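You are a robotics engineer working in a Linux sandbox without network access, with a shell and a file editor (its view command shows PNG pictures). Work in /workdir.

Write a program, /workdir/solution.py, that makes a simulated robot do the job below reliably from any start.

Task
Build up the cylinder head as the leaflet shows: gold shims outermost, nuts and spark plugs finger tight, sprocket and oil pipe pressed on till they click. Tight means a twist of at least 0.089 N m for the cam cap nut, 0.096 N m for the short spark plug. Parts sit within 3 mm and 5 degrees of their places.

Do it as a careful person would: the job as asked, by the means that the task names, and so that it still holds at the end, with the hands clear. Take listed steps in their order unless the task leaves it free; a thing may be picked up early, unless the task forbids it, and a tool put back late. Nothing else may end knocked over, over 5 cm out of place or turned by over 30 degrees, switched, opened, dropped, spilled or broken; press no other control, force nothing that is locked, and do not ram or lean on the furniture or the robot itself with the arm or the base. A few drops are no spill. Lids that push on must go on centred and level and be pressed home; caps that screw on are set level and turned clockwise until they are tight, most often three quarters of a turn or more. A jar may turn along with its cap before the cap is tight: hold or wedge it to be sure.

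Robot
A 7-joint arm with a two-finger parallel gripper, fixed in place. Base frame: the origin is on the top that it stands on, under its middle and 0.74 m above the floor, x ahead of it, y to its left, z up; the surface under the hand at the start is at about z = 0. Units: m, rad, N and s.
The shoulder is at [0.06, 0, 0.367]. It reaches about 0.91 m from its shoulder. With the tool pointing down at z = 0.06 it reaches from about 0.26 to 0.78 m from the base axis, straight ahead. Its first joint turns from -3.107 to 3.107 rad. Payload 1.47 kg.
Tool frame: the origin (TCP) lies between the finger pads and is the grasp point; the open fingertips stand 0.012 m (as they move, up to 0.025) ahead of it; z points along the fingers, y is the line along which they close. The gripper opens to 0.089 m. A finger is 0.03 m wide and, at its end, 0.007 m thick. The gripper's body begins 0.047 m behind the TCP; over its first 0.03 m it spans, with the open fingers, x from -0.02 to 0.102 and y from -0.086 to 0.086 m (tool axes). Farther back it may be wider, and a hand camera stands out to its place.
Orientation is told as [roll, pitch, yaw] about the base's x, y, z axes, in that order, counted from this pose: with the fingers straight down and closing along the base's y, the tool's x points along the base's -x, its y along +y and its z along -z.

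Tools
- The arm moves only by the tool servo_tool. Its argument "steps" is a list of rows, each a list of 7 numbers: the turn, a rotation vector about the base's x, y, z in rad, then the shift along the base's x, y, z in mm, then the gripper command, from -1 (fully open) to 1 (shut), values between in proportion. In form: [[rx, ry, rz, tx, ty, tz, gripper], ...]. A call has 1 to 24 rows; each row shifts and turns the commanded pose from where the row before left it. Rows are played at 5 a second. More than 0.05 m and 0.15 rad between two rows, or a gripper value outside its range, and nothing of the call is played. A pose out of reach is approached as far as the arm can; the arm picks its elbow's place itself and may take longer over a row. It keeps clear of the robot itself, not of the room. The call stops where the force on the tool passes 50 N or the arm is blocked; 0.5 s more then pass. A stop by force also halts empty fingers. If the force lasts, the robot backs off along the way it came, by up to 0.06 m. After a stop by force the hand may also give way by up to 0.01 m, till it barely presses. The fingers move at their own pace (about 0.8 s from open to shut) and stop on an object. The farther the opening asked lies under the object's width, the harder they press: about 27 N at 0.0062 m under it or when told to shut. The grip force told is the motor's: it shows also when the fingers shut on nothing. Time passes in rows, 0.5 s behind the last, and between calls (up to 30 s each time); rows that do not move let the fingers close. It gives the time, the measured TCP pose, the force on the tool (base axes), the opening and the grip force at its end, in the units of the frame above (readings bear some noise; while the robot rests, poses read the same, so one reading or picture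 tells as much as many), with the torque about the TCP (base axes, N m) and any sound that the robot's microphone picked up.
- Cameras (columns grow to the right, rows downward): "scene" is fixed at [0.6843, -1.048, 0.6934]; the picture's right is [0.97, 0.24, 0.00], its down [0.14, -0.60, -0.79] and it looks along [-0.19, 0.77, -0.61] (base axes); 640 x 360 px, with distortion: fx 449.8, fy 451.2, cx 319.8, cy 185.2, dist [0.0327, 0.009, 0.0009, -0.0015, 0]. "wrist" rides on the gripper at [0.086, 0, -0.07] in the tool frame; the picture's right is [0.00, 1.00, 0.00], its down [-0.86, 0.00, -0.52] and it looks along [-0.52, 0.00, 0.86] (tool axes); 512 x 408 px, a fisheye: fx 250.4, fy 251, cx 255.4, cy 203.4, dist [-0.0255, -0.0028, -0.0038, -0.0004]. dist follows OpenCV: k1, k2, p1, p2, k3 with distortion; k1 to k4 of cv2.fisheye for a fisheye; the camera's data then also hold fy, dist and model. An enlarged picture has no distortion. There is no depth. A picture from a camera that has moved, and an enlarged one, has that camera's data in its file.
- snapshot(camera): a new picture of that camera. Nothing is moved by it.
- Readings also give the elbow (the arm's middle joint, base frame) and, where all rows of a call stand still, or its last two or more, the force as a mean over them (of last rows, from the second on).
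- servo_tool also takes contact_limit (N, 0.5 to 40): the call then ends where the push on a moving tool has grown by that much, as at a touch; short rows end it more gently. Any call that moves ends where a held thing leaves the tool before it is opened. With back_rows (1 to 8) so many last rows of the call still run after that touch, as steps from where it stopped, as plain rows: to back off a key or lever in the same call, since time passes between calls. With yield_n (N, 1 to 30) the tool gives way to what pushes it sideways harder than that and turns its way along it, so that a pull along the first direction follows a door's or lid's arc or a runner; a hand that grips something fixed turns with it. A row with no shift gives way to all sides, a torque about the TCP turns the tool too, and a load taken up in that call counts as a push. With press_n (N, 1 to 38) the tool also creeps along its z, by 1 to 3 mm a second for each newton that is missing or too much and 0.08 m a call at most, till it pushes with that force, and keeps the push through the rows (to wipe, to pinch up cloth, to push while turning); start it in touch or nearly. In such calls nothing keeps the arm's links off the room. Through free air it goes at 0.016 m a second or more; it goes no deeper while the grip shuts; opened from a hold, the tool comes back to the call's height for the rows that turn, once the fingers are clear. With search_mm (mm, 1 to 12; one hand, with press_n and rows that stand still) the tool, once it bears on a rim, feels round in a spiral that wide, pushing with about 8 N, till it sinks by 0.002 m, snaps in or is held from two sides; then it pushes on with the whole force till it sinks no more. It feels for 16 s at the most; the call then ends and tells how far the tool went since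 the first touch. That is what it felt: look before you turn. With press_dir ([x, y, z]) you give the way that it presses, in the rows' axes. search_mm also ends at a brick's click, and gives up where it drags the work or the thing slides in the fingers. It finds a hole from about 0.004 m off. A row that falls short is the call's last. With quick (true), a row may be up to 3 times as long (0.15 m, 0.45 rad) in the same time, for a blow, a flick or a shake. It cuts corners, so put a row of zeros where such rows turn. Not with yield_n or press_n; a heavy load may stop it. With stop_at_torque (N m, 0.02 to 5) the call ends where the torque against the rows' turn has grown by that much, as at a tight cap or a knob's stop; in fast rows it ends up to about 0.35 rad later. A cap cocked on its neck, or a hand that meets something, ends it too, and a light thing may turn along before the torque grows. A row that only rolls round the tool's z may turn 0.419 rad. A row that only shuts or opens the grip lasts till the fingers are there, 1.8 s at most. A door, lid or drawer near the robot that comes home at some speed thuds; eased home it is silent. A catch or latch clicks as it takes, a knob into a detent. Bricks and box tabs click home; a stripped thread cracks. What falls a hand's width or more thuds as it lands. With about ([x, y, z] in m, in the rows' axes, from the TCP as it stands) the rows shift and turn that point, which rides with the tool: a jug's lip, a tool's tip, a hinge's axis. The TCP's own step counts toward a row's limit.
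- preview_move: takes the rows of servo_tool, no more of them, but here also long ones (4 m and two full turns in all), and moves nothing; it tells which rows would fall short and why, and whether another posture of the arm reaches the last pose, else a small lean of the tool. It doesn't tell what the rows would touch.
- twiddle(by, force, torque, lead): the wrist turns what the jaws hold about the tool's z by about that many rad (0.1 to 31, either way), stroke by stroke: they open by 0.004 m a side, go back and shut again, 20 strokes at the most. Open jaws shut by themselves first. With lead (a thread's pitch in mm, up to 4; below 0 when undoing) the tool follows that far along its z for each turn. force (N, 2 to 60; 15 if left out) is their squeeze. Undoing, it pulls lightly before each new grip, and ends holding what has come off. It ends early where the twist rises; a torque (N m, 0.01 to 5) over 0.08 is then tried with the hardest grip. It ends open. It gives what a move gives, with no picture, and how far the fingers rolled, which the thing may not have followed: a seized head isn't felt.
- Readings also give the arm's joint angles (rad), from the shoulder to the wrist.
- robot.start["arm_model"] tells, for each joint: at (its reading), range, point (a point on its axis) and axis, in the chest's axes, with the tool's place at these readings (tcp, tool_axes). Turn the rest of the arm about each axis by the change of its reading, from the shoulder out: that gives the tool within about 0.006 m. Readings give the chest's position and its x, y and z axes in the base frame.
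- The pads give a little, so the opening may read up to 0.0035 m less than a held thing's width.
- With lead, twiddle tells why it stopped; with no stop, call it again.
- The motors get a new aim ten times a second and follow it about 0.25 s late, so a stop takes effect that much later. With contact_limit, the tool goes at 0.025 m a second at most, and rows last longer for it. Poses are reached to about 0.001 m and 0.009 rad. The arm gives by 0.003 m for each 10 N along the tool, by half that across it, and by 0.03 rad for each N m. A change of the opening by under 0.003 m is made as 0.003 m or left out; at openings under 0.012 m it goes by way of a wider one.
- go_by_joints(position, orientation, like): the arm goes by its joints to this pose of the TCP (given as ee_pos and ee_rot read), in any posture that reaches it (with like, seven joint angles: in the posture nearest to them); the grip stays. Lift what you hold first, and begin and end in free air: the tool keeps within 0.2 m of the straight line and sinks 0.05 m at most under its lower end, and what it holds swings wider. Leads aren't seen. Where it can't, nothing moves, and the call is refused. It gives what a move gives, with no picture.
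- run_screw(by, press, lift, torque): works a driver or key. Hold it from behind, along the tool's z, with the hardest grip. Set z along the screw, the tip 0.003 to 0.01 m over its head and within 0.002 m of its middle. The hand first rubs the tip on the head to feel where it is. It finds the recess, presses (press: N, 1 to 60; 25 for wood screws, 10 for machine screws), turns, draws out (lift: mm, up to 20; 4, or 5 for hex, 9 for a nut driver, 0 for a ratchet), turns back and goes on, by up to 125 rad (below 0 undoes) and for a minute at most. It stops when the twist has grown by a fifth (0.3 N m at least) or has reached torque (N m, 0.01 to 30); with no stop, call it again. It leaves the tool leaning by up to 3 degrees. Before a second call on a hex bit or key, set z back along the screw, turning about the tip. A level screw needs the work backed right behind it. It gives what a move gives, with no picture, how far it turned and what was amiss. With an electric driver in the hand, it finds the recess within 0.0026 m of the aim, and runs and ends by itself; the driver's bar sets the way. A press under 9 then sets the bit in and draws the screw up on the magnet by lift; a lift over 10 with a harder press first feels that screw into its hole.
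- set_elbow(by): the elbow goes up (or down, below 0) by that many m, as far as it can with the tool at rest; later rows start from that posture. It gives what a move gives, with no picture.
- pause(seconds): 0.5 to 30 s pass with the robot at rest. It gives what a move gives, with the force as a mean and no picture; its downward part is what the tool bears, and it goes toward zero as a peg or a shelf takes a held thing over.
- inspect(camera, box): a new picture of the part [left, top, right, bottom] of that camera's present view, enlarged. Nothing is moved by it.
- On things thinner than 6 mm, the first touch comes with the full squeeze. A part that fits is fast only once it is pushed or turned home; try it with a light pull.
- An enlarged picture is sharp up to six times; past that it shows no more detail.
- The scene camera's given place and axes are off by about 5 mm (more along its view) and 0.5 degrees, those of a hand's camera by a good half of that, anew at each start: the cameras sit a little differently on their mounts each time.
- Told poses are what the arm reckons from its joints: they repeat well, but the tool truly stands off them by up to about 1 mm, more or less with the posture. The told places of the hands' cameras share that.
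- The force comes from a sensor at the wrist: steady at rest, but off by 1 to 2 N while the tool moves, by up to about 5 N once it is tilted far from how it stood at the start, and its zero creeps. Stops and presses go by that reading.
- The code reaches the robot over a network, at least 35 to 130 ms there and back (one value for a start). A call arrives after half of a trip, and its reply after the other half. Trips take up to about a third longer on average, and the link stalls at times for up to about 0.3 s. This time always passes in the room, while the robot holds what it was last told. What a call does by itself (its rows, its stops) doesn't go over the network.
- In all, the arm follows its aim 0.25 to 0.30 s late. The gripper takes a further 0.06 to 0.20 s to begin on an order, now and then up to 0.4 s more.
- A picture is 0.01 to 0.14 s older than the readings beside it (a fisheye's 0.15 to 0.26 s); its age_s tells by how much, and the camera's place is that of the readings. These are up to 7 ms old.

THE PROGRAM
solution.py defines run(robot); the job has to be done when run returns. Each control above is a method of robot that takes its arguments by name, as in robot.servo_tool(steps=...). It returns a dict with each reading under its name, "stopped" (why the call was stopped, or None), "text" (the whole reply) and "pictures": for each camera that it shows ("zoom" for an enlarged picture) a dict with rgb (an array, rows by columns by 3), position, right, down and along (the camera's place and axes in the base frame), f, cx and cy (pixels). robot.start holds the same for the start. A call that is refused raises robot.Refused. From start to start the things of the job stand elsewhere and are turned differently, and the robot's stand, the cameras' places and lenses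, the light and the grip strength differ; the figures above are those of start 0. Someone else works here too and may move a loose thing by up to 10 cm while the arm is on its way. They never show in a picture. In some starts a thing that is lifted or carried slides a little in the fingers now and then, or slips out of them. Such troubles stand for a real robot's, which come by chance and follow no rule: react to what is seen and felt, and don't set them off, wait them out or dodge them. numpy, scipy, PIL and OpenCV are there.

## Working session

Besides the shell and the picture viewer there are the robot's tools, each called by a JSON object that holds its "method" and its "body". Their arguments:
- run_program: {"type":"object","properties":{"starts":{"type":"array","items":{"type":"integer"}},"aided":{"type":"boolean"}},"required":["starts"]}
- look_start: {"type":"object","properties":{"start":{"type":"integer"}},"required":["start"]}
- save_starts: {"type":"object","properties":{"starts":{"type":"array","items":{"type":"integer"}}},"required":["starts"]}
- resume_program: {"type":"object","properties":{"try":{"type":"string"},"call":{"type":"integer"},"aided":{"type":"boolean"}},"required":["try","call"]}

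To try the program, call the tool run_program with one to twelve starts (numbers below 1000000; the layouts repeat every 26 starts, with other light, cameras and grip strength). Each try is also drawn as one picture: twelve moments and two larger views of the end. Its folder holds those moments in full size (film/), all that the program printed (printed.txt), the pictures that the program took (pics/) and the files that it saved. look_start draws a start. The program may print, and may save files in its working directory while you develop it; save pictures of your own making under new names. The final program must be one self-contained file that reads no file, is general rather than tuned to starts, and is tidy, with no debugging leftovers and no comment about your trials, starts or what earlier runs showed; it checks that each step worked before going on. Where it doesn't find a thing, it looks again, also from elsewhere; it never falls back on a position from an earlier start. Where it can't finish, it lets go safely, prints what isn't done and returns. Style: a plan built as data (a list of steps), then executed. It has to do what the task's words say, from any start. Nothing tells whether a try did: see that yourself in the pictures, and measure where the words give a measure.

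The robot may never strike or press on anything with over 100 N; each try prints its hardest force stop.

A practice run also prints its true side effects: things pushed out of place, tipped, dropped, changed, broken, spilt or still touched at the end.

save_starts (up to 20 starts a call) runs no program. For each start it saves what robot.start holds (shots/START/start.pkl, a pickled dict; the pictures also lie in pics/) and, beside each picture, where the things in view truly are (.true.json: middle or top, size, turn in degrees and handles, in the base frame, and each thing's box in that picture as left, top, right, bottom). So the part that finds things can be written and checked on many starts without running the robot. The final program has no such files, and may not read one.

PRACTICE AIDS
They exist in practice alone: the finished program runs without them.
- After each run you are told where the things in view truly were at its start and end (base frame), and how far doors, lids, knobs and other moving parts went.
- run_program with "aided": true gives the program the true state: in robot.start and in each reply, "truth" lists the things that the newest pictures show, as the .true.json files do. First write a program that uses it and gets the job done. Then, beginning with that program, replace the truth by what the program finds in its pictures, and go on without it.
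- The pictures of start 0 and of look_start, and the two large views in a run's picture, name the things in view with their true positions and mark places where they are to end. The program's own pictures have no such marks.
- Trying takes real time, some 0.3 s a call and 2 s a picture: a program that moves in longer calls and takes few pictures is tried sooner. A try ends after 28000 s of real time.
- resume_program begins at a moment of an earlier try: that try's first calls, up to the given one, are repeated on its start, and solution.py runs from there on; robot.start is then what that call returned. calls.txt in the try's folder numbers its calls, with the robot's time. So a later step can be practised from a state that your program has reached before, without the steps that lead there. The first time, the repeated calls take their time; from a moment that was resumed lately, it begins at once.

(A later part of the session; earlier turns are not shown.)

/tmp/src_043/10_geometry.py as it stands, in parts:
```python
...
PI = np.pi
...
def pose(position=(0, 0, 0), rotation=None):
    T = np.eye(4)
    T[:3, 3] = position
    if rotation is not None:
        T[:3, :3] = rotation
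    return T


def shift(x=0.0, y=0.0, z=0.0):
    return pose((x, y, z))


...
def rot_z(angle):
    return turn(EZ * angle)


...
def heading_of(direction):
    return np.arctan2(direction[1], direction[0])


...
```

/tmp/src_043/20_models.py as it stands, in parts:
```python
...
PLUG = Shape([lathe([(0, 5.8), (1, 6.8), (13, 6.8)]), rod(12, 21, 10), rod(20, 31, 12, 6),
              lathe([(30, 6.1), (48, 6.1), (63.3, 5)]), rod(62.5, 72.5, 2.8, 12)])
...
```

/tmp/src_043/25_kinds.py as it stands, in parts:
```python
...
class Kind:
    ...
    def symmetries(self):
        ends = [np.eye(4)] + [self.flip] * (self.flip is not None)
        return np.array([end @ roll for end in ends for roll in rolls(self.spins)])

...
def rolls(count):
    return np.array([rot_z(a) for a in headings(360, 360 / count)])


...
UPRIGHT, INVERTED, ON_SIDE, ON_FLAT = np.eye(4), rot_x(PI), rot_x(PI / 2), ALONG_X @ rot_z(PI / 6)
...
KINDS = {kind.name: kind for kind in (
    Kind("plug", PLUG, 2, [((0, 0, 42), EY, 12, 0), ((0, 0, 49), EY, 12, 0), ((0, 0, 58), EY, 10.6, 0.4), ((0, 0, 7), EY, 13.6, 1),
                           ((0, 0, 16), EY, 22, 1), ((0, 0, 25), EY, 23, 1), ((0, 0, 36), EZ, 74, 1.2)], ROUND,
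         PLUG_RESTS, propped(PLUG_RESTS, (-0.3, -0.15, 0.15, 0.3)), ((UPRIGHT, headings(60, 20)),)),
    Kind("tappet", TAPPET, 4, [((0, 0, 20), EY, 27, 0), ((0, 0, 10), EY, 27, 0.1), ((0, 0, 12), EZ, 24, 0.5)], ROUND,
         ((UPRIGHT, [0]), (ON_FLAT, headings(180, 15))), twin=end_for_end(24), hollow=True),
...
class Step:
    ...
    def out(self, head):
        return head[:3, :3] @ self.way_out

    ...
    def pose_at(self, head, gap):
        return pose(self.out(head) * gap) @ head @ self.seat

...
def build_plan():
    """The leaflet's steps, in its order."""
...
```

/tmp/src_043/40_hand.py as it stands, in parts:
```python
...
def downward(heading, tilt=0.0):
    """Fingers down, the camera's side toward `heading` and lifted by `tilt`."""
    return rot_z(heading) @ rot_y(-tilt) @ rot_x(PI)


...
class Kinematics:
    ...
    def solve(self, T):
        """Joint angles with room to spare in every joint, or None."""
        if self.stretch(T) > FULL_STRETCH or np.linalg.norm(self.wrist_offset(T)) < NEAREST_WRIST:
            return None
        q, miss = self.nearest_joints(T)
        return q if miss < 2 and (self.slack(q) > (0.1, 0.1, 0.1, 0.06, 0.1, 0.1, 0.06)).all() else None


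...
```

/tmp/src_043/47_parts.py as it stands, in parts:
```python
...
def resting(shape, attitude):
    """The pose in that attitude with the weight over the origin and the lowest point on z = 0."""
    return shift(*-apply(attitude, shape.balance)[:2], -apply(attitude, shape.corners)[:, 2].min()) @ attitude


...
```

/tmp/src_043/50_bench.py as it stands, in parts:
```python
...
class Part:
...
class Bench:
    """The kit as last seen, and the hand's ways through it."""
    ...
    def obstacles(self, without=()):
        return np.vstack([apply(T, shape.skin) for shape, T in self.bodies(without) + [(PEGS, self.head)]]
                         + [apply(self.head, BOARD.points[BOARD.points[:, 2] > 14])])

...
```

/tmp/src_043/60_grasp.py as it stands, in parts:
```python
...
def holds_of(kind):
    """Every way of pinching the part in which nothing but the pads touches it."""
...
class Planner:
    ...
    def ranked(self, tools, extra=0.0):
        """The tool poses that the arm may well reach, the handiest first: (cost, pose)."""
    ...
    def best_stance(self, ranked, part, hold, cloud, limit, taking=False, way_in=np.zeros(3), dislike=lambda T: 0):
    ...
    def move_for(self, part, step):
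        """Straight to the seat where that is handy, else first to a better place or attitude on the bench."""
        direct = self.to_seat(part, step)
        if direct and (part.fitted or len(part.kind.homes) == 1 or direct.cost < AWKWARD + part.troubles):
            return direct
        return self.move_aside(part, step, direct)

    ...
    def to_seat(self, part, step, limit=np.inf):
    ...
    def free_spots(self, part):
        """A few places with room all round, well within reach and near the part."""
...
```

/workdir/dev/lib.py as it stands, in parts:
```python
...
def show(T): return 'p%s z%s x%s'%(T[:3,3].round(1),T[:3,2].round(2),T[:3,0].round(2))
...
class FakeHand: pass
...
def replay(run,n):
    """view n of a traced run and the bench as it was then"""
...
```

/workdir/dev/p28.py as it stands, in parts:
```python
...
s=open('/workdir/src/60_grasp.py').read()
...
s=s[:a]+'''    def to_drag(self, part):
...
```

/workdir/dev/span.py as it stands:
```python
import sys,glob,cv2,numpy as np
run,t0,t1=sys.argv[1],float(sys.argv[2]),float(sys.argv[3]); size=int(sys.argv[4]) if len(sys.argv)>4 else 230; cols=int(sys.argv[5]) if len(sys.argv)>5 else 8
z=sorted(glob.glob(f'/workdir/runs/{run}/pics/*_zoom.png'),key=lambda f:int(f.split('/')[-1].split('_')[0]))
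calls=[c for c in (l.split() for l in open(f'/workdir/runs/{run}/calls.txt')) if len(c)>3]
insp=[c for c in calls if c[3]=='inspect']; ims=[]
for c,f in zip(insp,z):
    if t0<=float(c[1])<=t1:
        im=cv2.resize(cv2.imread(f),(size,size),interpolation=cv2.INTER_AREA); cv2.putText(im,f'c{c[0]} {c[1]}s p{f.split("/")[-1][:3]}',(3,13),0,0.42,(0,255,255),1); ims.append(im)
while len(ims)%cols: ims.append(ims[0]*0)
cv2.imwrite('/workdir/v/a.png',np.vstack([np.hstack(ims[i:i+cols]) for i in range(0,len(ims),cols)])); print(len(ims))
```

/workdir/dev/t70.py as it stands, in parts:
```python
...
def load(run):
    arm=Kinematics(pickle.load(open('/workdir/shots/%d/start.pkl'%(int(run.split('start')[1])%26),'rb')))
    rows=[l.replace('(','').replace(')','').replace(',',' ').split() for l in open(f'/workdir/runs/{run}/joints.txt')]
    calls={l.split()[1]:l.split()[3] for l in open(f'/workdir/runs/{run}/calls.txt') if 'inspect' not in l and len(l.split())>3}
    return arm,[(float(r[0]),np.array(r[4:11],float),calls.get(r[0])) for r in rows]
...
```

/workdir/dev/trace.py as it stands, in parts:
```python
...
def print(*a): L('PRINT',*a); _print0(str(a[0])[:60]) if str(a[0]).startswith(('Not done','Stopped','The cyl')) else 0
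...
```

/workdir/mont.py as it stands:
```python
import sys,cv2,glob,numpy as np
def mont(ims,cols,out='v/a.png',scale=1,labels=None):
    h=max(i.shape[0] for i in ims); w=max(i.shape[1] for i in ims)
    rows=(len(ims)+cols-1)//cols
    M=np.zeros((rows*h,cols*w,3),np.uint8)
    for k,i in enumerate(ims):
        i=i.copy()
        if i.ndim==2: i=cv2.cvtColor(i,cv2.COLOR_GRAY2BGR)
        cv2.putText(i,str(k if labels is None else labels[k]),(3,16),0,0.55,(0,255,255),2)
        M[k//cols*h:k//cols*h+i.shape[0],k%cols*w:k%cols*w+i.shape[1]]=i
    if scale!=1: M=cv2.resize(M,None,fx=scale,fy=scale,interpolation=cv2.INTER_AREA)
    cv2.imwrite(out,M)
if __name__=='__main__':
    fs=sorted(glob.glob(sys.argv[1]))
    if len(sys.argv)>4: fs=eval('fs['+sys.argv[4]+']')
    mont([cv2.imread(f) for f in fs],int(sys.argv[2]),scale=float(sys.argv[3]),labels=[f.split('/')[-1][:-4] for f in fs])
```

{"method": "resume_program", "body": {"try": "043_start160", "call": 170}}

```text
start 160: the program ran to its end; ended at 281 s after 0 calls; force stops 1, the hardest at 50 N; side effects: none; picture: runs/044_start160/film.png
truly, at the start (base frame, m): bucket tappet middle [0.651, 0.262, 0.012], turned 166.0 degrees; gold valve shim middle [0.535, 0.025, 0.025], turned 90.0 degrees; bucket tappet middle [0.352, 0.223, 0.027], turned -157.0 degrees; blue valve shim middle [0.535, 0.072, 0.025], turned 90.0 degrees; bucket tappet middle [0.417, 0.361, 0.027], turned -21.0 degrees; blue valve shim middle [0.535, 0.166, 0.025], turned 90.0 degrees; bucket tappet middle [0.413, 0.248, 0.027], turned -91.0 degrees; gold valve shim middle [0.535, 0.119, 0.025], turned 90.0 degrees; twin camshaft middle [0.377, 0.349, 0.075], turned -124.0 degrees; cam bearing cap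 middle [0.33, 0.004, 0.02], turned -123.0 degrees; cam bearing cap middle [0.395, 0.157, 0.025], turned -4.0 degrees; thrust spacer middle [0.505, 0.555, 0.035], turned -180.0 degrees; cam cap nut middle [0.504, 0.067, 0.022], turned 168.0 degrees; cam cap nut middle [0.475, 0.072, 0.022], turned 90.0 degrees; cam cap nut middle [0.354, 0.142, 0.022], turned 24.0 degrees; cam cap nut middle [0.351, 0.11, 0.022], turned -85.0 degrees
truly, at the end (base frame, m): bucket tappet middle [0.508, 0.252, 0.075], turned 90.0 degrees; gold valve shim middle [0.508, 0.252, 0.088], turned 180.0 degrees; bucket tappet middle [0.508, 0.308, 0.075], turned 120.0 degrees; blue valve shim middle [0.508, 0.309, 0.088], turned 163.0 degrees; bucket tappet middle [0.508, 0.408, 0.075], turned 71.0 degrees; blue valve shim middle [0.523, 0.181, 0.017], turned 89.0 degrees; bucket tappet middle [0.508, 0.352, 0.075], turned 12.0 degrees; gold valve shim middle [0.535, 0.119, 0.025], turned 90.0 degrees; twin camshaft middle [0.377, 0.349, 0.075], turned -127.0 degrees; cam bearing cap middle [0.395, 0.157, 0.025], turned -4.0 degrees; thrust spacer middle [0.505, 0.555, 0.035], turned 0.0 degrees; cam cap nut middle [0.504, 0.067, 0.022], turned 168.0 degrees; cam cap nut middle [0.354, 0.142, 0.022], turned 24.0 degrees; cam sprocket middle [0.505, 0.62, 0.048], turned 0.0 degrees; copper oil pipe middle [0.41, 0.58, 0.047], turned 90.0 degrees; short spark plug middle [0.414, 0.494, 0.025], turned 127.0 degrees
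t: 281.2
ee_pos: [0.5361, 0.166, 0.0492]
ee_rot: [-0.002, 0.0, -2.356]
contact_force: [-0.3, 0.3, -0.2]
mean force: [-0.66, -0.28, 2.83]
ft_torque: [-0.05, -0.05, 0.0]
opening: 0.0
gripper_force: 22.6
joint angles: [0.71, 0.668, -0.354, 2.063, 0.476, 0.49, -0.785]
elbow: [0.2391, 0.1298, 0.566]
joints allow a turn about the tool's z of: [4.189, -3.316]
chest position: [0.0, -0.0, 0.3671]
chest axes: [[1.0, 0.0, 0.0], [0.0, 1.0, 0.0], [0.0, 0.0, 1.0]]
stops so far: 1, the hardest at 50 N
stopped in row 1: the force on the tool passed its limit at 50 N (the readings are from after the stop); the commanded pose is now the measured one
```

```bash
cd /workdir && cp /tmp/solution_043.py solution.py
```

```text
(no output)
```

```bash
cd /workdir && cmp solution.py runs/043_start160/solution.py && echo "solution.py = run 043 file"; grep -H "passed its limit" runs/0{2,3,4}*/log.txt | cut -c1-220 | tail -20; echo; ls -d runs/0{2,3,4}*/log.txt | wc -l; grep -n -B1 -A3 "pick_up.*shim" runs/042_start131/log.txt | cut -c1-220 | head -20
```

```text
solution.py = run 043 file
runs/039_start41/log.txt: 976.7    said ['stopped in row 1: the force on the tool passed its limit at 50 N (the readings are from after the stop); the commanded pose is now the measured one'] at (-431.8,-27.9,67.3) F (-0

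92
```

{"method": "run_program", "body": {"starts": [162,170,171,173,174,177,178,181], "aided": false}}

```text
start 162: the program ran to its end; ended at 2379 s after 1058 calls; force stops 0; side effects: none; picture: runs/045_start162/film.png
truly, at the start (base frame, m): bucket tappet middle [0.498, -0.037, 0.013], turned -156.0 degrees; gold valve shim middle [0.385, 0.025, 0.025], turned 90.0 degrees; bucket tappet middle [0.342, 0.117, 0.027], turned -100.0 degrees; blue valve shim middle [0.385, 0.072, 0.025], turned 90.0 degrees; bucket tappet middle [0.502, 0.099, 0.012], turned 74.0 degrees; blue valve shim middle [0.385, 0.166, 0.025], turned 90.0 degrees; bucket tappet middle [0.231, 0.163, 0.027], turned -119.0 degrees; gold valve shim middle [0.385, 0.119, 0.025], turned 90.0 degrees; twin camshaft middle [0.227, 0.349, 0.075], turned -69.0 degrees; cam bearing cap middle [0.224, -0.056, 0.01], turned -95.0 degrees; cam bearing cap middle [0.144, 0.346, 0.01], turned 173.0 degrees; thrust spacer middle [0.355, 0.555, 0.035], turned -180.0 degrees; cam cap nut middle [0.272, 0.069, 0.022], turned 5.0 degrees; cam cap nut middle [0.325, 0.072, 0.022], turned 90.0 degrees; cam cap nut middle [0.495, 0.371, 0.007], turned 88.0 degrees; cam cap nut middle [0.175, 0.043, 0.007], turned -89.0 degrees
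truly, at the end (base frame, m): bucket tappet middle [0.358, 0.408, 0.075], turned 45.0 degrees; bucket tappet middle [0.358, 0.352, 0.075], turned -37.0 degrees; blue valve shim middle [0.358, 0.309, 0.088], turned 164.0 degrees; bucket tappet middle [0.358, 0.308, 0.075], turned 163.0 degrees; blue valve shim middle [0.358, 0.353, 0.088], turned 135.0 degrees; bucket tappet middle [0.358, 0.252, 0.075], turned -72.0 degrees; gold valve shim middle [0.358, 0.409, 0.088], turned 164.0 degrees; twin camshaft middle [0.358, 0.348, 0.103], turned 0.0 degrees; cam bearing cap middle [0.358, 0.28, 0.112], turned -90.0 degrees; cam bearing cap middle [0.358, 0.38, 0.112], turned 90.0 degrees; thrust spacer middle [0.358, 0.439, 0.102], turned -1.0 degrees; cam cap nut middle [0.335, 0.28, 0.125], turned 89.0 degrees; cam cap nut middle [0.381, 0.28, 0.125], turned -152.0 degrees; cam cap nut middle [0.381, 0.38, 0.125], turned -91.0 degrees; cam cap nut middle [0.335, 0.38, 0.125], turned -120.0 degrees; cam sprocket middle [0.358, 0.451, 0.103], turned -1.0 degrees
nut at (50, 23): it does not catch the thread
plug at (-50, -64): it does not go in
plug at (50, -64): the fingers did not get it
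plug at (50, -64): it is not on its seat
The cylinder head is built up.

start 170: the program ran to its end; ended at 1971 s after 745 calls; force stops 0; side effects: none; picture: runs/045_start170/film.png
truly, at the start (base frame, m): bucket tappet middle [0.311, 0.124, 0.013], turned 90.0 degrees; gold valve shim middle [0.535, 0.025, 0.025], turned 90.0 degrees; bucket tappet middle [0.574, -0.028, 0.012], turned -156.0 degrees; blue valve shim middle [0.535, 0.072, 0.025], turned 90.0 degrees; bucket tappet middle [0.65, 0.285, 0.012], turned 171.0 degrees; blue valve shim middle [0.535, 0.166, 0.025], turned 90.0 degrees; bucket tappet middle [0.347, 0.345, 0.027], turned 10.0 degrees; gold valve shim middle [0.535, 0.119, 0.025], turned 90.0 degrees; twin camshaft middle [0.377, 0.349, 0.075], turned -1.0 degrees; cam bearing cap middle [0.477, 0.173, 0.025], turned -31.0 degrees; cam bearing cap middle [0.393, 0.16, 0.025], turned 135.0 degrees; thrust spacer middle [0.505, 0.555, 0.035], turned -180.0 degrees; cam cap nut middle [0.498, 0.064, 0.022], turned 143.0 degrees; cam cap nut middle [0.47, -0.001, 0.022], turned 96.0 degrees; cam cap nut middle [0.653, 0.181, 0.007], turned -88.0 degrees; cam cap nut middle [0.346, 0.438, 0.022], turned -108.0 degrees
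truly, at the end (base frame, m): bucket tappet middle [0.507, 0.352, 0.075], turned -22.0 degrees; blue valve shim middle [0.507, 0.308, 0.088], turned 163.0 degrees; bucket tappet middle [0.508, 0.308, 0.075], turned -115.0 degrees; blue valve shim middle [0.508, 0.352, 0.088], turned 135.0 degrees; bucket tappet middle [0.507, 0.408, 0.075], turned -134.0 degrees; gold valve shim middle [0.508, 0.407, 0.088], turned 163.0 degrees; twin camshaft middle [0.507, 0.348, 0.103], turned 0.0 degrees; cam bearing cap middle [0.507, 0.38, 0.112], turned -90.0 degrees; cam bearing cap middle [0.507, 0.28, 0.112], turned -90.0 degrees; thrust spacer middle [0.507, 0.438, 0.102], turned 0.0 degrees; cam cap nut middle [0.53, 0.38, 0.125], turned -91.0 degrees; cam cap nut middle [0.531, 0.28, 0.125], turned -105.0 degrees; cam sprocket middle [0.507, 0.451, 0.103], turned -179.0 degrees; copper oil pipe middle [0.472, 0.33, 0.095], turned 90.0 degrees; short spark plug middle [0.571, 0.38, 0.085], turned -113.0 degrees; short spark plug middle [0.572, 0.28, 0.085], turned -174.0 degrees
tappet at (-78, 0): it slipped out of the fingers
tappet at (78, 0): it is not as it was
cap at (50, 0): it slipped out of the fingers
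The cylinder head is built up.

start 171: the program ran to its end; ended at 1703 s after 630 calls; force stops 0; side effects: none; picture: runs/045_start171/film.png
truly, at the start (base frame, m): bucket tappet middle [0.568, 0.154, 0.013], turned 88.0 degrees; gold valve shim middle [0.435, 0.125, 0.025], turned 90.0 degrees; bucket tappet middle [0.566, 0.348, 0.014], turned 90.0 degrees; blue valve shim middle [0.435, 0.172, 0.025], turned 90.0 degrees; bucket tappet middle [0.499, 0.127, 0.027], turned -146.0 degrees; blue valve shim middle [0.435, 0.266, 0.025], turned 90.0 degrees; bucket tappet middle [0.304, 0.323, 0.027], turned 77.0 degrees; gold valve shim middle [0.435, 0.219, 0.025], turned 90.0 degrees; twin camshaft middle [0.277, 0.449, 0.075], turned -42.0 degrees; cam bearing cap middle [0.531, 0.255, 0.025], turned -176.0 degrees; cam bearing cap middle [0.479, 0.257, 0.025], turned 177.0 degrees; thrust spacer middle [0.405, 0.655, 0.035], turned -180.0 degrees; cam cap nut middle [0.313, 0.075, 0.007], turned -104.0 degrees; cam cap nut middle [0.379, 0.068, 0.007], turned -31.0 degrees; cam cap nut middle [0.425, 0.094, 0.022], turned -96.0 degrees; cam cap nut middle [0.493, 0.191, 0.022], turned 166.0 degrees
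truly, at the end (base frame, m): bucket tappet middle [0.408, 0.408, 0.075], turned -165.0 degrees; gold valve shim middle [0.408, 0.352, 0.088], turned -45.0 degrees; bucket tappet middle [0.408, 0.452, 0.075], turned -46.0 degrees; bucket tappet middle [0.408, 0.352, 0.075], turned 5.0 degrees; twin camshaft middle [0.408, 0.448, 0.103], turned -180.0 degrees; cam bearing cap middle [0.408, 0.48, 0.112], turned -90.0 degrees; cam bearing cap middle [0.407, 0.379, 0.112], turned -90.0 degrees; thrust spacer middle [0.408, 0.538, 0.102], turned 0.0 degrees; cam cap nut middle [0.385, 0.48, 0.125], turned 103.0 degrees; cam cap nut middle [0.385, 0.38, 0.125], turned -3.0 degrees; cam cap nut middle [0.431, 0.48, 0.125], turned 41.0 degrees; cam cap nut middle [0.431, 0.38, 0.125], turned -92.0 degrees; cam sprocket middle [0.408, 0.551, 0.103], turned -1.0 degrees; copper oil pipe middle [0.373, 0.43, 0.095], turned 90.0 degrees; short spark plug middle [0.472, 0.48, 0.085], turned -127.0 degrees; short spark plug middle [0.472, 0.38, 0.085], turned -174.0 degrees
tappet at (-78, 0): the fingers did not get it
The cylinder head is built up.

start 173: the program ran to its end; ended at 1722 s after 656 calls; force stops 0; side effects: none; picture: runs/045_start173/film.png
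truly, at the start (base frame, m): bucket tappet middle [0.194, -0.502, 0.027], turned -55.0 degrees; gold valve shim middle [0.385, -0.675, 0.025], turned 90.0 degrees; bucket tappet middle [0.452, -0.507, 0.027], turned -34.0 degrees; blue valve shim middle [0.385, -0.628, 0.025], turned 90.0 degrees; bucket tappet middle [0.508, -0.406, 0.013], turned 89.0 degrees; blue valve shim middle [0.385, -0.534, 0.025], turned 90.0 degrees; bucket tappet middle [0.501, -0.508, 0.012], turned -57.0 degrees; gold valve shim middle [0.385, -0.581, 0.025], turned 90.0 degrees; twin camshaft middle [0.227, -0.351, 0.075], turned -102.0 degrees; cam bearing cap middle [0.189, -0.591, 0.02], turned 73.0 degrees; cam bearing cap middle [0.275, -0.541, 0.025], turned -146.0 degrees; thrust spacer middle [0.355, -0.145, 0.035], turned -180.0 degrees; cam cap nut middle [0.348, -0.68, 0.022], turned 94.0 degrees; cam cap nut middle [0.299, -0.69, 0.022], turned -26.0 degrees; cam cap nut middle [0.484, -0.669, 0.022], turned -25.0 degrees; cam cap nut middle [0.248, -0.228, 0.022], turned -172.0 degrees
truly, at the end (base frame, m): bucket tappet middle [0.357, -0.347, 0.075], turned -70.0 degrees; gold valve shim middle [0.357, -0.448, 0.088], turned 92.0 degrees; bucket tappet middle [0.358, -0.391, 0.075], turned -67.0 degrees; bucket tappet middle [0.357, -0.291, 0.075], turned 24.0 degrees; bucket tappet middle [0.358, -0.447, 0.075], turned -133.0 degrees; twin camshaft middle [0.358, -0.351, 0.103], turned 0.0 degrees; cam bearing cap middle [0.357, -0.319, 0.112], turned 91.0 degrees; cam bearing cap middle [0.358, -0.419, 0.112], turned -90.0 degrees; thrust spacer middle [0.358, -0.261, 0.102], turned -180.0 degrees; cam cap nut middle [0.381, -0.319, 0.125], turned 178.0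 degrees; cam cap nut middle [0.335, -0.319, 0.125], turned 58.0 degrees; cam cap nut middle [0.335, -0.419, 0.125], turned 43.0 degrees; cam cap nut middle [0.381, -0.419, 0.125], turned -60.0 degrees; cam sprocket middle [0.357, -0.248, 0.103], turned 0.0 degrees; copper oil pipe middle [0.323, -0.369, 0.095], turned 90.0 degrees; short spark plug middle [0.422, -0.419, 0.085], turned -53.0 degrees
plug at (-50, -64): it is not as it was
The cylinder head is built up.

start 174: the program ran to its end; ended at 1798 s after 692 calls; force stops 0; side effects: none; picture: runs/045_start174/film.png
truly, at the start (base frame, m): bucket tappet middle [0.478, -0.674, 0.027], turned 21.0 degrees; gold valve shim middle [0.385, -0.675, 0.025], turned 90.0 degrees; bucket tappet middle [0.273, -0.6, 0.027], turned 68.0 degrees; blue valve shim middle [0.385, -0.628, 0.025], turned 90.0 degrees; bucket tappet middle [0.3, -0.514, 0.027], turned -180.0 degrees; blue valve shim middle [0.385, -0.534, 0.025], turned 90.0 degrees; bucket tappet middle [0.501, -0.366, 0.012], turned -167.0 degrees; gold valve shim middle [0.385, -0.581, 0.025], turned 90.0 degrees; twin camshaft middle [0.227, -0.351, 0.075], turned -90.0 degrees; cam bearing cap middle [0.165, -0.685, 0.019], turned -76.0 degrees; cam bearing cap middle [0.207, -0.512, 0.025], turned 169.0 degrees; thrust spacer middle [0.355, -0.145, 0.035], turned -180.0 degrees; cam cap nut middle [0.279, -0.688, 0.022], turned -150.0 degrees; cam cap nut middle [0.356, -0.745, 0.007], turned -116.0 degrees; cam cap nut middle [0.212, -0.615, 0.022], turned 156.0 degrees; cam cap nut middle [0.501, -0.467, 0.007], turned -136.0 degrees
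truly, at the end (base frame, m): bucket tappet middle [0.358, -0.447, 0.075], turned 48.0 degrees; bucket tappet middle [0.358, -0.347, 0.075], turned 166.0 degrees; bucket tappet middle [0.358, -0.391, 0.075], turned -95.0 degrees; twin camshaft middle [0.358, -0.351, 0.103], turned -180.0 degrees; cam bearing cap middle [0.358, -0.319, 0.112], turned -90.0 degrees; cam bearing cap middle [0.359, -0.42, 0.112], turned 90.0 degrees; thrust spacer middle [0.358, -0.26, 0.102], turned -179.0 degrees; cam cap nut middle [0.381, -0.319, 0.125], turned -17.0 degrees; cam cap nut middle [0.335, -0.319, 0.125], turned -121.0 degrees; cam cap nut middle [0.335, -0.419, 0.125], turned -137.0 degrees; cam cap nut middle [0.381, -0.419, 0.125], turned -136.0 degrees; cam sprocket middle [0.358, -0.248, 0.103], turned 0.0 degrees; copper oil pipe middle [0.323, -0.369, 0.095], turned 91.0 degrees; short spark plug middle [0.422, -0.319, 0.085], turned -22.0 degrees; short spark plug middle [0.422, -0.419, 0.085], turned -20.0 degrees; finned head casting middle [0.378, -0.369, 0.071], turned 90.0 degrees
nut at (-50, -23): it is not as it was
nut at (50, -23): it does not catch the thread
The cylinder head is built up.

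start 177: the program ran to its end; ended at 1817 s after 695 calls; force stops 0; side effects: none; picture: runs/045_start177/film.png
truly, at the start (base frame, m): bucket tappet middle [0.329, -0.087, 0.013], turned -179.0 degrees; gold valve shim middle [0.485, -0.025, 0.025], turned 90.0 degrees; bucket tappet middle [0.543, 0.053, 0.027], turned -148.0 degrees; blue valve shim middle [0.485, 0.022, 0.025], turned 90.0 degrees; bucket tappet middle [0.521, 0.411, 0.027], turned 86.0 degrees; blue valve shim middle [0.485, 0.116, 0.025], turned 90.0 degrees; bucket tappet middle [0.351, 0.175, 0.027], turned -64.0 degrees; gold valve shim middle [0.485, 0.069, 0.025], turned 90.0 degrees; twin camshaft middle [0.327, 0.299, 0.075], turned -109.0 degrees; cam bearing cap middle [0.295, 0.114, 0.025], turned 101.0 degrees; cam bearing cap middle [0.571, -0.05, 0.025], turned -139.0 degrees; thrust spacer middle [0.455, 0.505, 0.035], turned -180.0 degrees; cam cap nut middle [0.442, -0.052, 0.022], turned 137.0 degrees; cam cap nut middle [0.374, 0.021, 0.022], turned 32.0 degrees; cam cap nut middle [0.604, 0.119, 0.007], turned -82.0 degrees; cam cap nut middle [0.291, 0.296, 0.022], turned 95.0 degrees
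truly, at the end (base frame, m): gold valve shim middle [0.458, 0.201, 0.088], turned 180.0 degrees; bucket tappet middle [0.458, 0.302, 0.075], turned -70.0 degrees; bucket tappet middle [0.457, 0.202, 0.075], turned 119.0 degrees; blue valve shim middle [0.458, 0.301, 0.088], turned 134.0 degrees; bucket tappet middle [0.458, 0.258, 0.075], turned 56.0 degrees; twin camshaft middle [0.458, 0.298, 0.103], turned 180.0 degrees; cam bearing cap middle [0.457, 0.23, 0.112], turned 90.0 degrees; cam bearing cap middle [0.458, 0.33, 0.112], turned -91.0 degrees; thrust spacer middle [0.458, 0.388, 0.102], turned 180.0 degrees; cam cap nut middle [0.435, 0.33, 0.125], turned -139.0 degrees; cam cap nut middle [0.481, 0.33, 0.125], turned 147.0 degrees; cam cap nut middle [0.481, 0.23, 0.125], turned 11.0 degrees; cam cap nut middle [0.435, 0.23, 0.125], turned 133.0 degrees; cam sprocket middle [0.458, 0.401, 0.103], turned -180.0 degrees; copper oil pipe middle [0.423, 0.28, 0.095], turned 89.0 degrees; short spark plug middle [0.522, 0.329, 0.085], turned -130.0 degrees
cap at (-50, 0): it slipped out of the fingers
cap at (-50, 0): it slipped out of the fingers
cap at (50, 0): it slipped out of the fingers
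nut at (50, 23): the fingers did not get it
The cylinder head is built up.

start 178: the program ran to its end; ended at 1964 s after 892 calls; force stops 0; side effects: none; picture: runs/045_start178/film.png
truly, at the start (base frame, m): bucket tappet middle [0.421, 0.242, 0.027], turned 57.0 degrees; gold valve shim middle [0.535, 0.075, 0.025], turned 90.0 degrees; bucket tappet middle [0.613, 0.006, 0.014], turned 0.0 degrees; blue valve shim middle [0.535, 0.122, 0.025], turned 90.0 degrees; bucket tappet middle [0.626, 0.269, 0.027], turned 126.0 degrees; blue valve shim middle [0.535, 0.216, 0.025], turned 90.0 degrees; bucket tappet middle [0.356, 0.255, 0.027], turned 36.0 degrees; gold valve shim middle [0.535, 0.169, 0.025], turned 90.0 degrees; twin camshaft middle [0.377, 0.399, 0.075], turned -84.0 degrees; cam bearing cap middle [0.367, 0.097, 0.025], turned 138.0 degrees; cam bearing cap middle [0.343, 0.175, 0.025], turned 167.0 degrees; thrust spacer middle [0.505, 0.605, 0.035], turned -180.0 degrees; cam cap nut middle [0.445, 0.082, 0.022], turned 76.0 degrees; cam cap nut middle [0.471, 0.041, 0.022], turned -41.0 degrees; cam cap nut middle [0.347, 0.418, 0.022], turned 92.0 degrees; cam cap nut middle [0.437, 0.342, 0.022], turned 154.0 degrees
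truly, at the end (base frame, m): twin camshaft middle [0.507, 0.399, 0.103], turned -180.0 degrees; cam bearing cap middle [0.507, 0.331, 0.112], turned -90.0 degrees; cam bearing cap middle [0.507, 0.43, 0.112], turned -90.0 degrees; thrust spacer middle [0.603, 0.091, 0.02], turned -45.0 degrees; cam cap nut middle [0.485, 0.33, 0.125], turned -153.0 degrees; cam cap nut middle [0.531, 0.33, 0.125], turned 72.0 degrees; cam cap nut middle [0.484, 0.43, 0.125], turned -152.0 degrees; cam cap nut middle [0.53, 0.43, 0.125], turned -110.0 degrees; cam sprocket middle [0.505, 0.67, 0.048], turned 0.0 degrees; copper oil pipe middle [0.41, 0.63, 0.047], turned 90.0 degrees; short spark plug middle [0.556, -0.039, 0.01], turned 91.0 degrees; short spark plug middle [0.675, 0.382, 0.01], turned -21.0 degrees; finned head casting middle [0.527, 0.38, 0.071], turned 90.0 degrees; cylinder head parts board middle [0.485, 0.38, 0.036], turned 90.0 degrees
tappet at (78, 0): it slipped out of the fingers
spacer at (108, 0): it slipped out of the fingers
spacer at (108, 0): it slipped out of the fingers
Stopped: too many tries came to nothing.
Not done: spacer at (108, 0); sprocket at (122, 0); oil pipe at (0, 35); plug at (-50, -64); plug at (50, -64)

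start 181: the program ran to its end; ended at 2002 s after 761 calls; force stops 0; side effects: none; picture: runs/045_start181/film.png
truly, at the start (base frame, m): bucket tappet middle [0.554, 0.293, 0.012], turned 10.0 degrees; gold valve shim middle [0.435, 0.025, 0.025], turned 90.0 degrees; bucket tappet middle [0.518, 0.112, 0.027], turned -24.0 degrees; blue valve shim middle [0.435, 0.072, 0.025], turned 90.0 degrees; bucket tappet middle [0.286, 0.166, 0.027], turned -18.0 degrees; blue valve shim middle [0.435, 0.166, 0.025], turned 90.0 degrees; bucket tappet middle [0.311, 0.285, 0.027], turned 60.0 degrees; gold valve shim middle [0.435, 0.119, 0.025], turned 90.0 degrees; twin camshaft middle [0.277, 0.349, 0.075], turned -180.0 degrees; cam bearing cap middle [0.245, 0.228, 0.025], turned 178.0 degrees; cam bearing cap middle [0.559, 0.214, 0.01], turned 151.0 degrees; thrust spacer middle [0.405, 0.555, 0.035], turned 180.0 degrees; cam cap nut middle [0.32, 0.023, 0.022], turned 136.0 degrees; cam cap nut middle [0.395, -0.026, 0.007], turned -8.0 degrees; cam cap nut middle [0.314, 0.397, 0.022], turned -103.0 degrees; cam cap nut middle [0.219, 0.402, 0.007], turned -8.0 degrees
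truly, at the end (base frame, m): bucket tappet middle [0.408, 0.352, 0.075], turned 97.0 degrees; bucket tappet middle [0.408, 0.308, 0.075], turned 50.0 degrees; bucket tappet middle [0.408, 0.252, 0.075], turned 27.0 degrees; twin camshaft middle [0.408, 0.348, 0.103], turned 180.0 degrees; cam bearing cap middle [0.408, 0.38, 0.112], turned -90.0 degrees; cam bearing cap middle [0.407, 0.279, 0.112], turned -90.0 degrees; thrust spacer middle [0.408, 0.438, 0.102], turned 180.0 degrees; cam cap nut middle [0.431, 0.28, 0.125], turned -107.0 degrees; cam cap nut middle [0.385, 0.28, 0.125], turned 26.0 degrees; cam cap nut middle [0.431, 0.38, 0.125], turned -151.0 degrees; cam cap nut middle [0.385, 0.38, 0.125], turned -168.0 degrees; cam sprocket middle [0.408, 0.451, 0.103], turned -180.0 degrees; copper oil pipe middle [0.373, 0.33, 0.095], turned 90.0 degrees; short spark plug middle [0.472, 0.28, 0.085], turned -174.0 degrees; short spark plug middle [0.472, 0.38, 0.085], turned -128.0 degrees; finned head casting middle [0.427, 0.33, 0.071], turned 90.0 degrees
nut at (-50, 23): the fingers met something
nut at (50, 23): it does not catch the thread
spacer at (108, 0): it slipped out of the fingers
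The cylinder head is built up.
```

```bash
cd /workdir && awk '$4=="twiddle"{t=$2} END{print t}' runs/045_start178/calls.txt && python3 dev/span.py 045_start178 1250 2000 150 13 && cat dev/lib.py | head -70; sed -n 1,60p dev/t87.py
```

```text
1300.7
117
import glob,sys,pickle
sys.path.insert(0,'/workdir')
from mont import mont
for _f in sorted(glob.glob('/workdir/src/[1-8]*.py')): exec(compile(open(_f).read(),_f,'exec'))
np.set_printoptions(precision=2,suppress=True,linewidth=170)
def over(view,items,s=1,crop=None,gamma=.8,screens=()):
    im=(255*(view.rgb[:,:,::-1]/255.)**gamma).astype(np.uint8); o=np.zeros(2)
    if crop is not None:
        c=view.project(np.array(crop[0])); h=crop[1]*view.scale_at(np.array(crop[0])); o=c-h; s=crop[2]/(2*h)
        im=cv2.warpAffine(im,np.array([[s,0,-o[0]*s],[0,s,-o[1]*s]]),(crop[2],crop[2]),flags=cv2.INTER_CUBIC)
    elif s!=1: im=cv2.warpAffine(im,np.array([[s,0,0],[0,s,0.]]),tuple(int(v) for v in view.size*s),flags=cv2.INTER_CUBIC)
    for k,(shape,T) in enumerate(items):
        for q in outline(shape,T,view,screens)[1]: cv2.circle(im,tuple(np.round((q-o)*s*8).astype(int)),7,(0,0,255) if k%2==0 else (255,0,255),-1,cv2.LINE_AA,3)
    return im
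def show(T): return 'p%s z%s x%s'%(T[:3,3].round(1),T[:3,2].round(2),T[:3,0].round(2))
def survey(s,run='*'):
    d=pickle.load(open(sorted(glob.glob(f'/workdir/runs/{run}_start{s}/survey.pkl'))[-1],'rb'))
    d['views']=[]
    for p in d['pics']:
        p['rgb']=cv2.imdecode(p['rgb'],1); v=View(p,d['mounting']); v.tag=p['tag']; v.tool=v.told@inv(CAMERA); d['views'].append(v)
    return d
import json
def rawview(run,n,mounting=np.eye(4)):
    f=sorted(glob.glob(f'/workdir/runs/{run}/pics/*zoom.png'))[n-1]; p=json.load(open(f[:-3]+'json')); p['rgb']=cv2.imread(f)[:,:,::-1]
    v=View(p,mounting); v.tool=v.told@inv(CAMERA); return v
class FakeHand: pass
_states={}
def replay(run,n):
    """view n of a traced run and the bench as it was then"""
    if run not in _states:
        _states[run]=[]
        with open(f'/workdir/runs/{run}/state.pkl','rb') as f:
            while f.peek(1): _states[run].append(pickle.load(f))
    d=_states[run][n-1]; v=rawview(run,n,d['mounting']); v.told=d['told']; v.camera=v.told@d['mounting']; v.tool=v.told@inv(CAMERA); v.focal,v.middle=d['focal'],d['middle']
    v.fingers=[(fingers_shape(round(d['opening'])),v.tool)]; v.truth=d['truth']
    h=FakeHand(); h.arm=Kinematics(pickle.load(open('/workdir/shots/%d/start.pkl'%(int(run.split('start')[1])%26),'rb'))); h.opening=d['opening']; h.aim=h.tool=d['tool']; h.joints=d['joints']
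    b=Bench(h); b.head,b.leaflet=d['head'],d['leaflet']; b.parts=[Part(KINDS[k],T,f,l) for k,T,f,l in d['parts']]
    b.held=None if d['held'] is None else b.parts[d['held']]; b.in_hand=d['in_hand']
    return v,b
HOMES=[(n,KINDS[n].homes[0]) for n in ('camshaft','spacer','sprocket','oil pipe')]; SHIM_POSTS=np.array(SHIMS[0].homes)
from lib import *
import time,lib
# MC of dropped parts near the head: is there a pick?
RUNS=['040_start110','040_start111','040_start112','040_start116','040_start121','039_start30','039_start31','039_start35','039_start49','039_start39','039_start37','039_start51']
STAGE={'tappet':2,'blue shim':6,'cap':10,'nut':13,'spacer':15,'sprocket':16,'oil pipe':17,'plug':19}
base={}
def bench_for(run,kind):
    if run not in base:
        v,b=replay(run,20); base[run]=b; lib._states.clear()
    b=base[run]; plan=build_plan(); k=STAGE[kind]; b.held=None
    b.parts=[Part(s.kind,s.pose_at(b.head,0),True) for s in plan[:k]]
    b.parts+=[Part(s.kind,b.head@s.kind.homes[0],looks=1) for s in plan[k+1:] if len(s.kind.homes)==1]
    return b,plan[k]
def sample(kind,seed):
    rng=np.random.default_rng(seed); run=RUNS[rng.integers(len(RUNS))]; b,step=bench_for(run,kind); K=step.kind
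    while 1:
        uv=rng.uniform((-175,-160),(200,150)); att,_=K.rests[rng.integers(len(K.rests))]
        T=shift(*uv,ground(uv))@resting(K.shape,rot_z(rng.uniform(0,7))@att); pts=apply(T,K.shape.skin)
        if np.ptp(ground(pts))>0: continue
        gap=nearness(apply(b.head,pts),b.bodies()).min()
        if gap>0 and rng.random()<np.exp(-gap/25): break
    part=Part(K,b.head@T,looks=1); b.parts.append(part); return run,b,step,part
def has_pick(pl,part,holds):
    cloud=pl.bench.obstacles([part])
    for hold in sorted(holds,key=lambda h:h.cost):
        st=pl.best_stance(pl.ranked(part.pose@part.kind.symmetries@hold.tool),part,hold,cloud,np.inf,taking=True)
        if st: return st
if __name__=='__main__':
  for kind in sys.argv[3:]:
    kind=kind.replace('_',' '); bad=odd=0; t0=time.time(); seeds=range(int(sys.argv[1]),int(sys.argv[2]))
    for seed in seeds:
        run,b,step,part=sample(kind,seed); pl=Planner(b); T=inv(b.head)@part.pose
        if has_pick(pl,part,holds_of(part.kind)): continue
        st=has_pick(pl,part,pl.odd_holds(part)); odd+=1; bad+=st is None
        print(kind,seed,run,apply(T,part.kind.shape.centre).round(),'z',T[:3,2].round(1),'x',T[:3,0].round(1),'odd %.1f'%st.cost if st else 'NONE',flush=True)
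    print('==',kind,len(seeds),'odd',odd,'none',bad,'%.0fs'%(time.time()-t0),flush=True)
```

View /workdir/v/a.png

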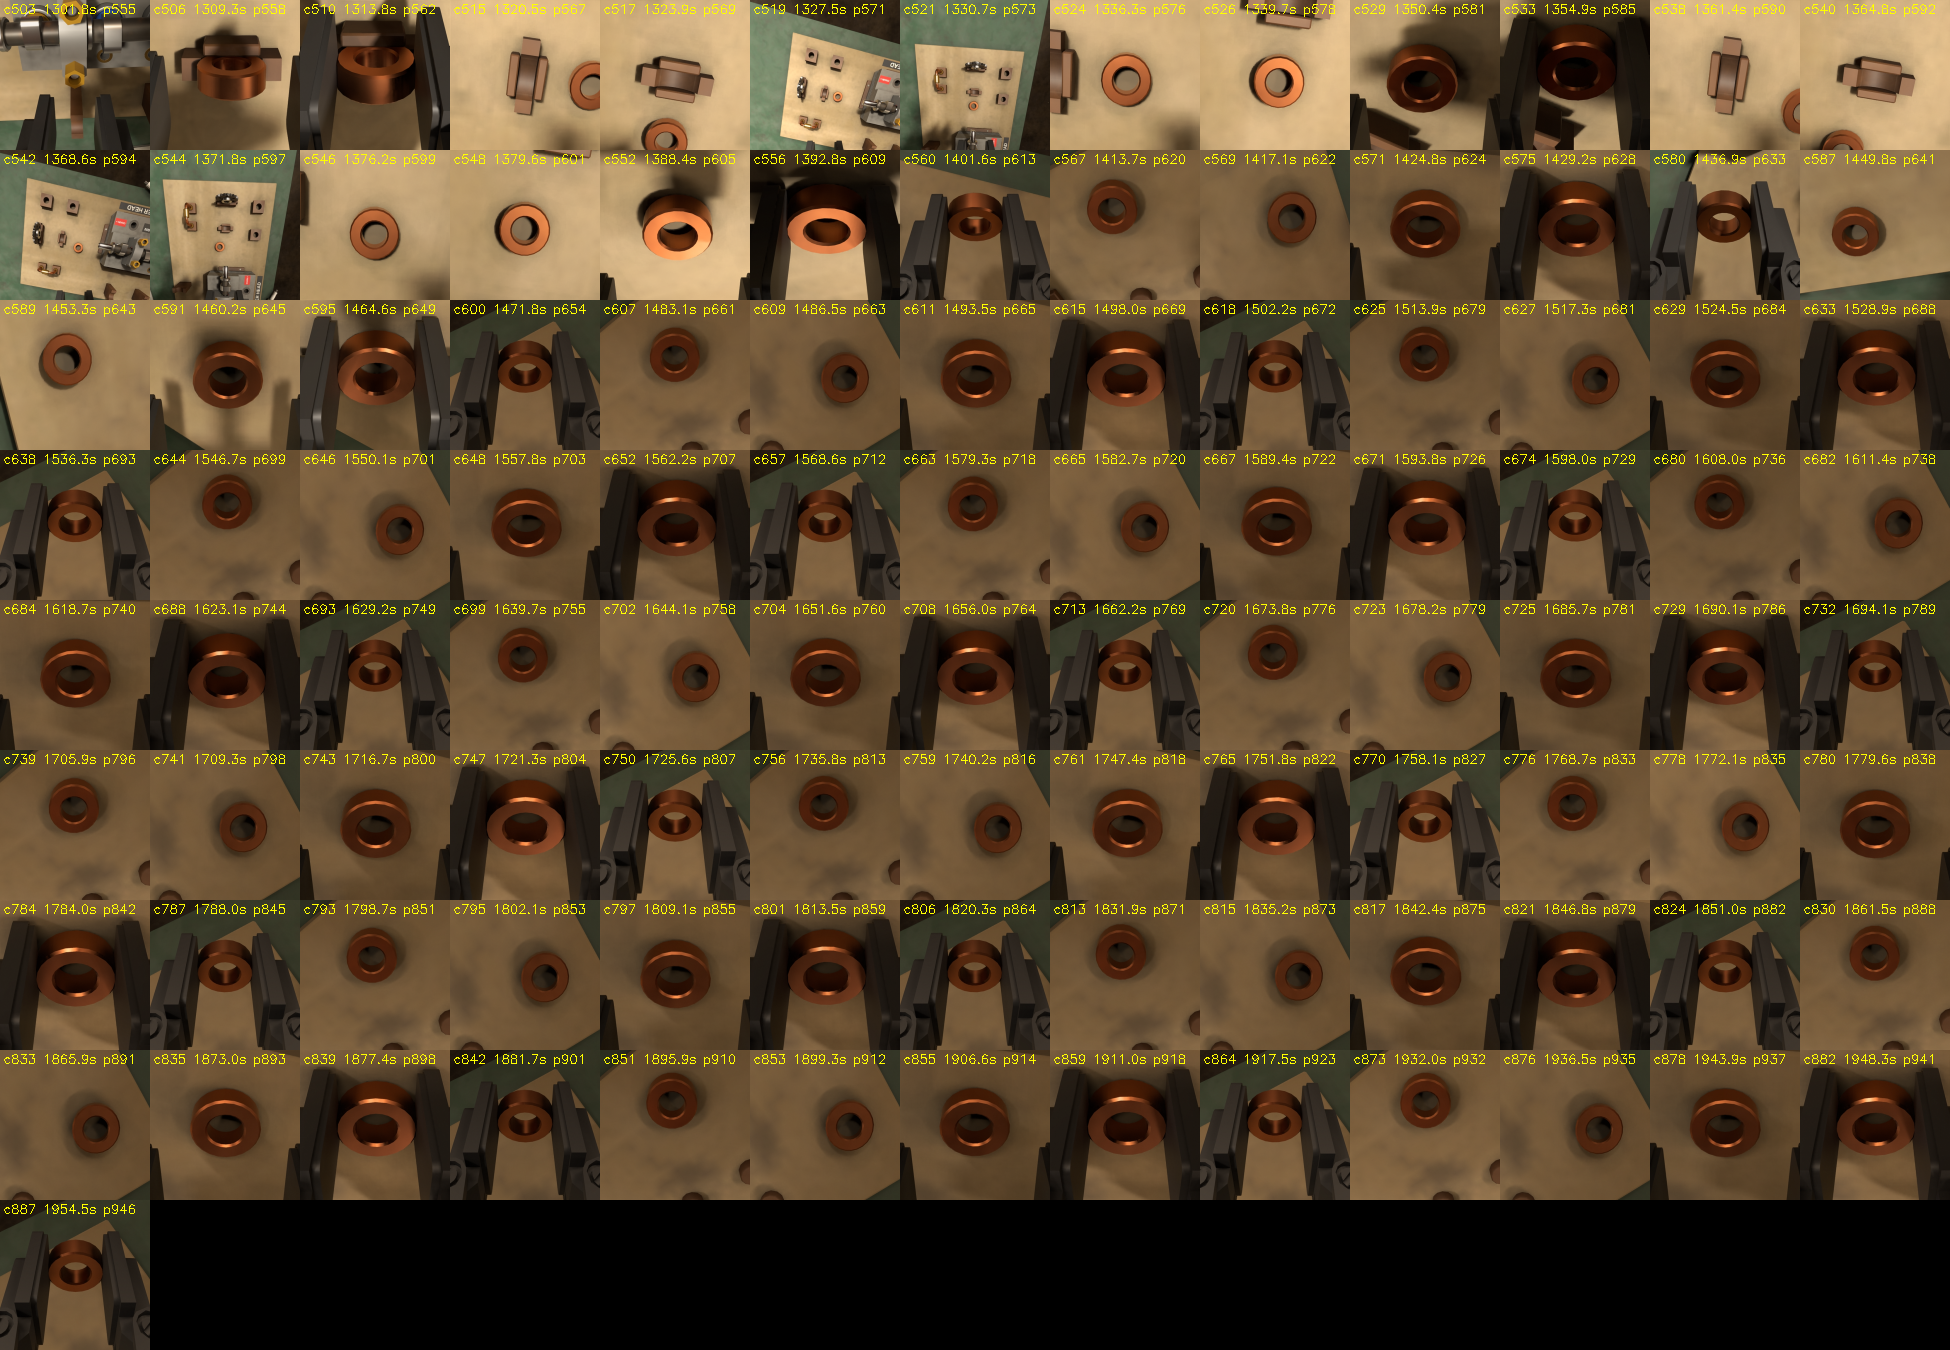

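```bash
cd /workdir && ls -d runs/*start22 runs/*start48 runs/*start74 runs/*start100 2>/dev/null; ls runs/*start22/; cat > dev/t100.py <<'E'
from lib import *
import time,lib
def bench178():
    h=FakeHand(); h.arm=Kinematics(pickle.load(open('/workdir/shots/22/start.pkl','rb'))); h.opening=36; h.aim=h.tool=shift(500,200,300)@downward(0); h.joints=h.arm.solve(h.aim)
    b=Bench(h); b.head=shift(507.3,380.3)@rot_z(PI/2)
    import os
    st=[r for r in sorted(glob.glob('/workdir/runs/*start22')) if os.path.exists(r+'/state.pkl')]
    b.leaflet=replay(st[-1].split('/')[-1],20)[1].leaflet if st else b.head@shift(50,260,0)
    plan=build_plan(); b.parts=[Part(s.kind,s.pose_at(b.head,0),True) for s in plan[:15]]
    b.parts+=[Part(s.kind,b.head@s.kind.homes[0],looks=1) for s in plan[16:] if len(s.kind.homes)==1]
    for p,a in (((556,-39,0),91),((675,382,0),-21)):
        b.parts.append(Part(KINDS['plug'],pose(p)@resting(PLUG,rot_z(np.radians(a))@ON_FLAT),looks=1))
    return b,plan[15]
def lean(T): return round(np.degrees(np.arctan2(T[2,0],-T[2,2]))),round(np.degrees(heading_of(T[:,1])+PI/2)),round(np.degrees(np.arcsin(T[2,1])))
def tell(m):
    if not m: return None
    T=m.put.tool@m.in_hand
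    return f'seat={m.to_seat} cost {m.cost:.2f}={m.hold.cost:.2f}+{m.pick.cost:.2f}+{m.put.cost:.2f} pick(lean,head,bank){lean(m.pick.tool)} put{lean(m.put.tool)} part at {T[:3,3].round()} z{T[:3,2].round(2)}'
if __name__=='__main__':
    b,step=bench178(); pl=Planner(b); print('leaflet',show(b.leaflet))
    part=Part(step.kind,shift(603,91,20),looks=1,troubles=4); b.parts.append(part)
    t=time.time(); print('direct',tell(pl.to_seat(part,step)),time.time()-t)
    t=time.time(); print('move',tell(pl.move_for(part,step)),time.time()-t)
    print(np.array(pl.free_spots(part)))
    seats=step.pose_at(b.head,0.7)@rolls(24); cloud=b.obstacles([part])
    best={}
    for hold in holds_of(part.kind):
        sw=round(np.degrees(np.arctan2(hold.tool[0,2],-hold.tool[2,2])))
        pk=pl.best_stance(pl.ranked(part.pose@part.kind.symmetries@hold.tool),part,hold,cloud,np.inf,taking=True)
        r=pl.ranked(seats@hold.tool)
        pt=pl.best_stance(r,part,hold,cloud,np.inf,way_in=step.out(b.head)*step.standoff)
        e=best.setdefault(sw,[0,0,0,0,set(),set()]); e[0]+=1; e[1]+=pk is not None; e[2]+=pt is not None; e[3]+=bool(pk and pt)
        if pk: e[4].add(lean(pk.tool)[0])
        if pt: e[5].add(lean(pt.tool)[::2])
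    for k in sorted(best): print(k,best[k])
E
cd dev && timeout 250 python3 t100.py
```

```text
runs/033_start22
calls.txt
film
film.png
joints.txt
log.txt
ov
pics
printed.txt
solution.py
state.pkl
leaflet p[245.3 403.8   5.2] z[-0.03 -0.    1.  ] x[-0.14  0.99 -0.  ]
direct None 1.3554422855377197
move seat=False cost 3.06=0.17+0.00+2.89 pick(lean,head,bank)(0, 15, 0) put(62, -30, 0) part at [592.  95.  29.] z[-0.76  0.44  0.47] 3.7531092166900635
[[367.3 230.3  15. ]
 [382.3 515.3  15. ]
 [442.3 -39.7   0. ]
 [397.3  95.3  15. ]
 [592.3  95.3  15. ]
 [292.3 665.3   0. ]
 [472.3 755.3   0. ]]
-170 [20, 1, 0, 0, {-10}, set()]
-160 [20, 0, 0, 0, set(), set()]
-150 [20, 0, 0, 0, set(), set()]
-140 [20, 0, 0, 0, set(), set()]
-130 [20, 0, 9, 0, set(), {(40, 0)}]
-120 [20, 0, 20, 0, set(), {(30, -15), (30, 0)}]
-110 [20, 0, 19, 0, set(), {(20, 0), (20, -15)}]
-100 [20, 0, 20, 0, set(), {(10, 15), (10, 0), (10, -15)}]
-90 [20, 0, 18, 0, set(), {(0, 15), (0, 0)}]
-80 [20, 0, 18, 0, set(), {(-10, 15)}]
-70 [20, 0, 18, 0, set(), {(-20, 30)}]
-60 [20, 2, 0, 0, {60}, set()]
-50 [20, 1, 0, 0, {50}, set()]
-40 [20, 1, 0, 0, {40}, set()]
-30 [20, 1, 0, 0, {30}, set()]
-20 [20, 2, 0, 0, {20}, set()]
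-10 [20, 4, 0, 0, {10}, set()]
0 [20, 10, 0, 0, {0}, set()]
10 [20, 4, 0, 0, {-10}, set()]
20 [20, 2, 0, 0, {-20}, set()]
30 [20, 1, 0, 0, {-30}, set()]
40 [20, 1, 0, 0, {-40}, set()]
50 [20, 0, 0, 0, set(), set()]
60 [20, 0, 0, 0, set(), set()]
70 [20, 0, 0, 0, set(), set()]
80 [20, 0, 18, 0, set(), {(10, -15)}]
90 [20, 0, 18, 0, set(), {(0, -15), (0, 0)}]
100 [20, 0, 20, 0, set(), {(-10, 0), (-10, -15), (-10, 15)}]
110 [20, 0, 17, 0, set(), {(-20, 15), (-20, 0)}]
120 [20, 0, 0, 0, set(), set()]
130 [20, 0, 0, 0, set(), set()]
140 [20, 0, 0, 0, set(), set()]
150 [20, 0, 0, 0, set(), set()]
160 [20, 0, 0, 0, set(), set()]
170 [20, 1, 0, 0, {10}, set()]
180 [20, 5, 0, 0, {0}, set()]
```

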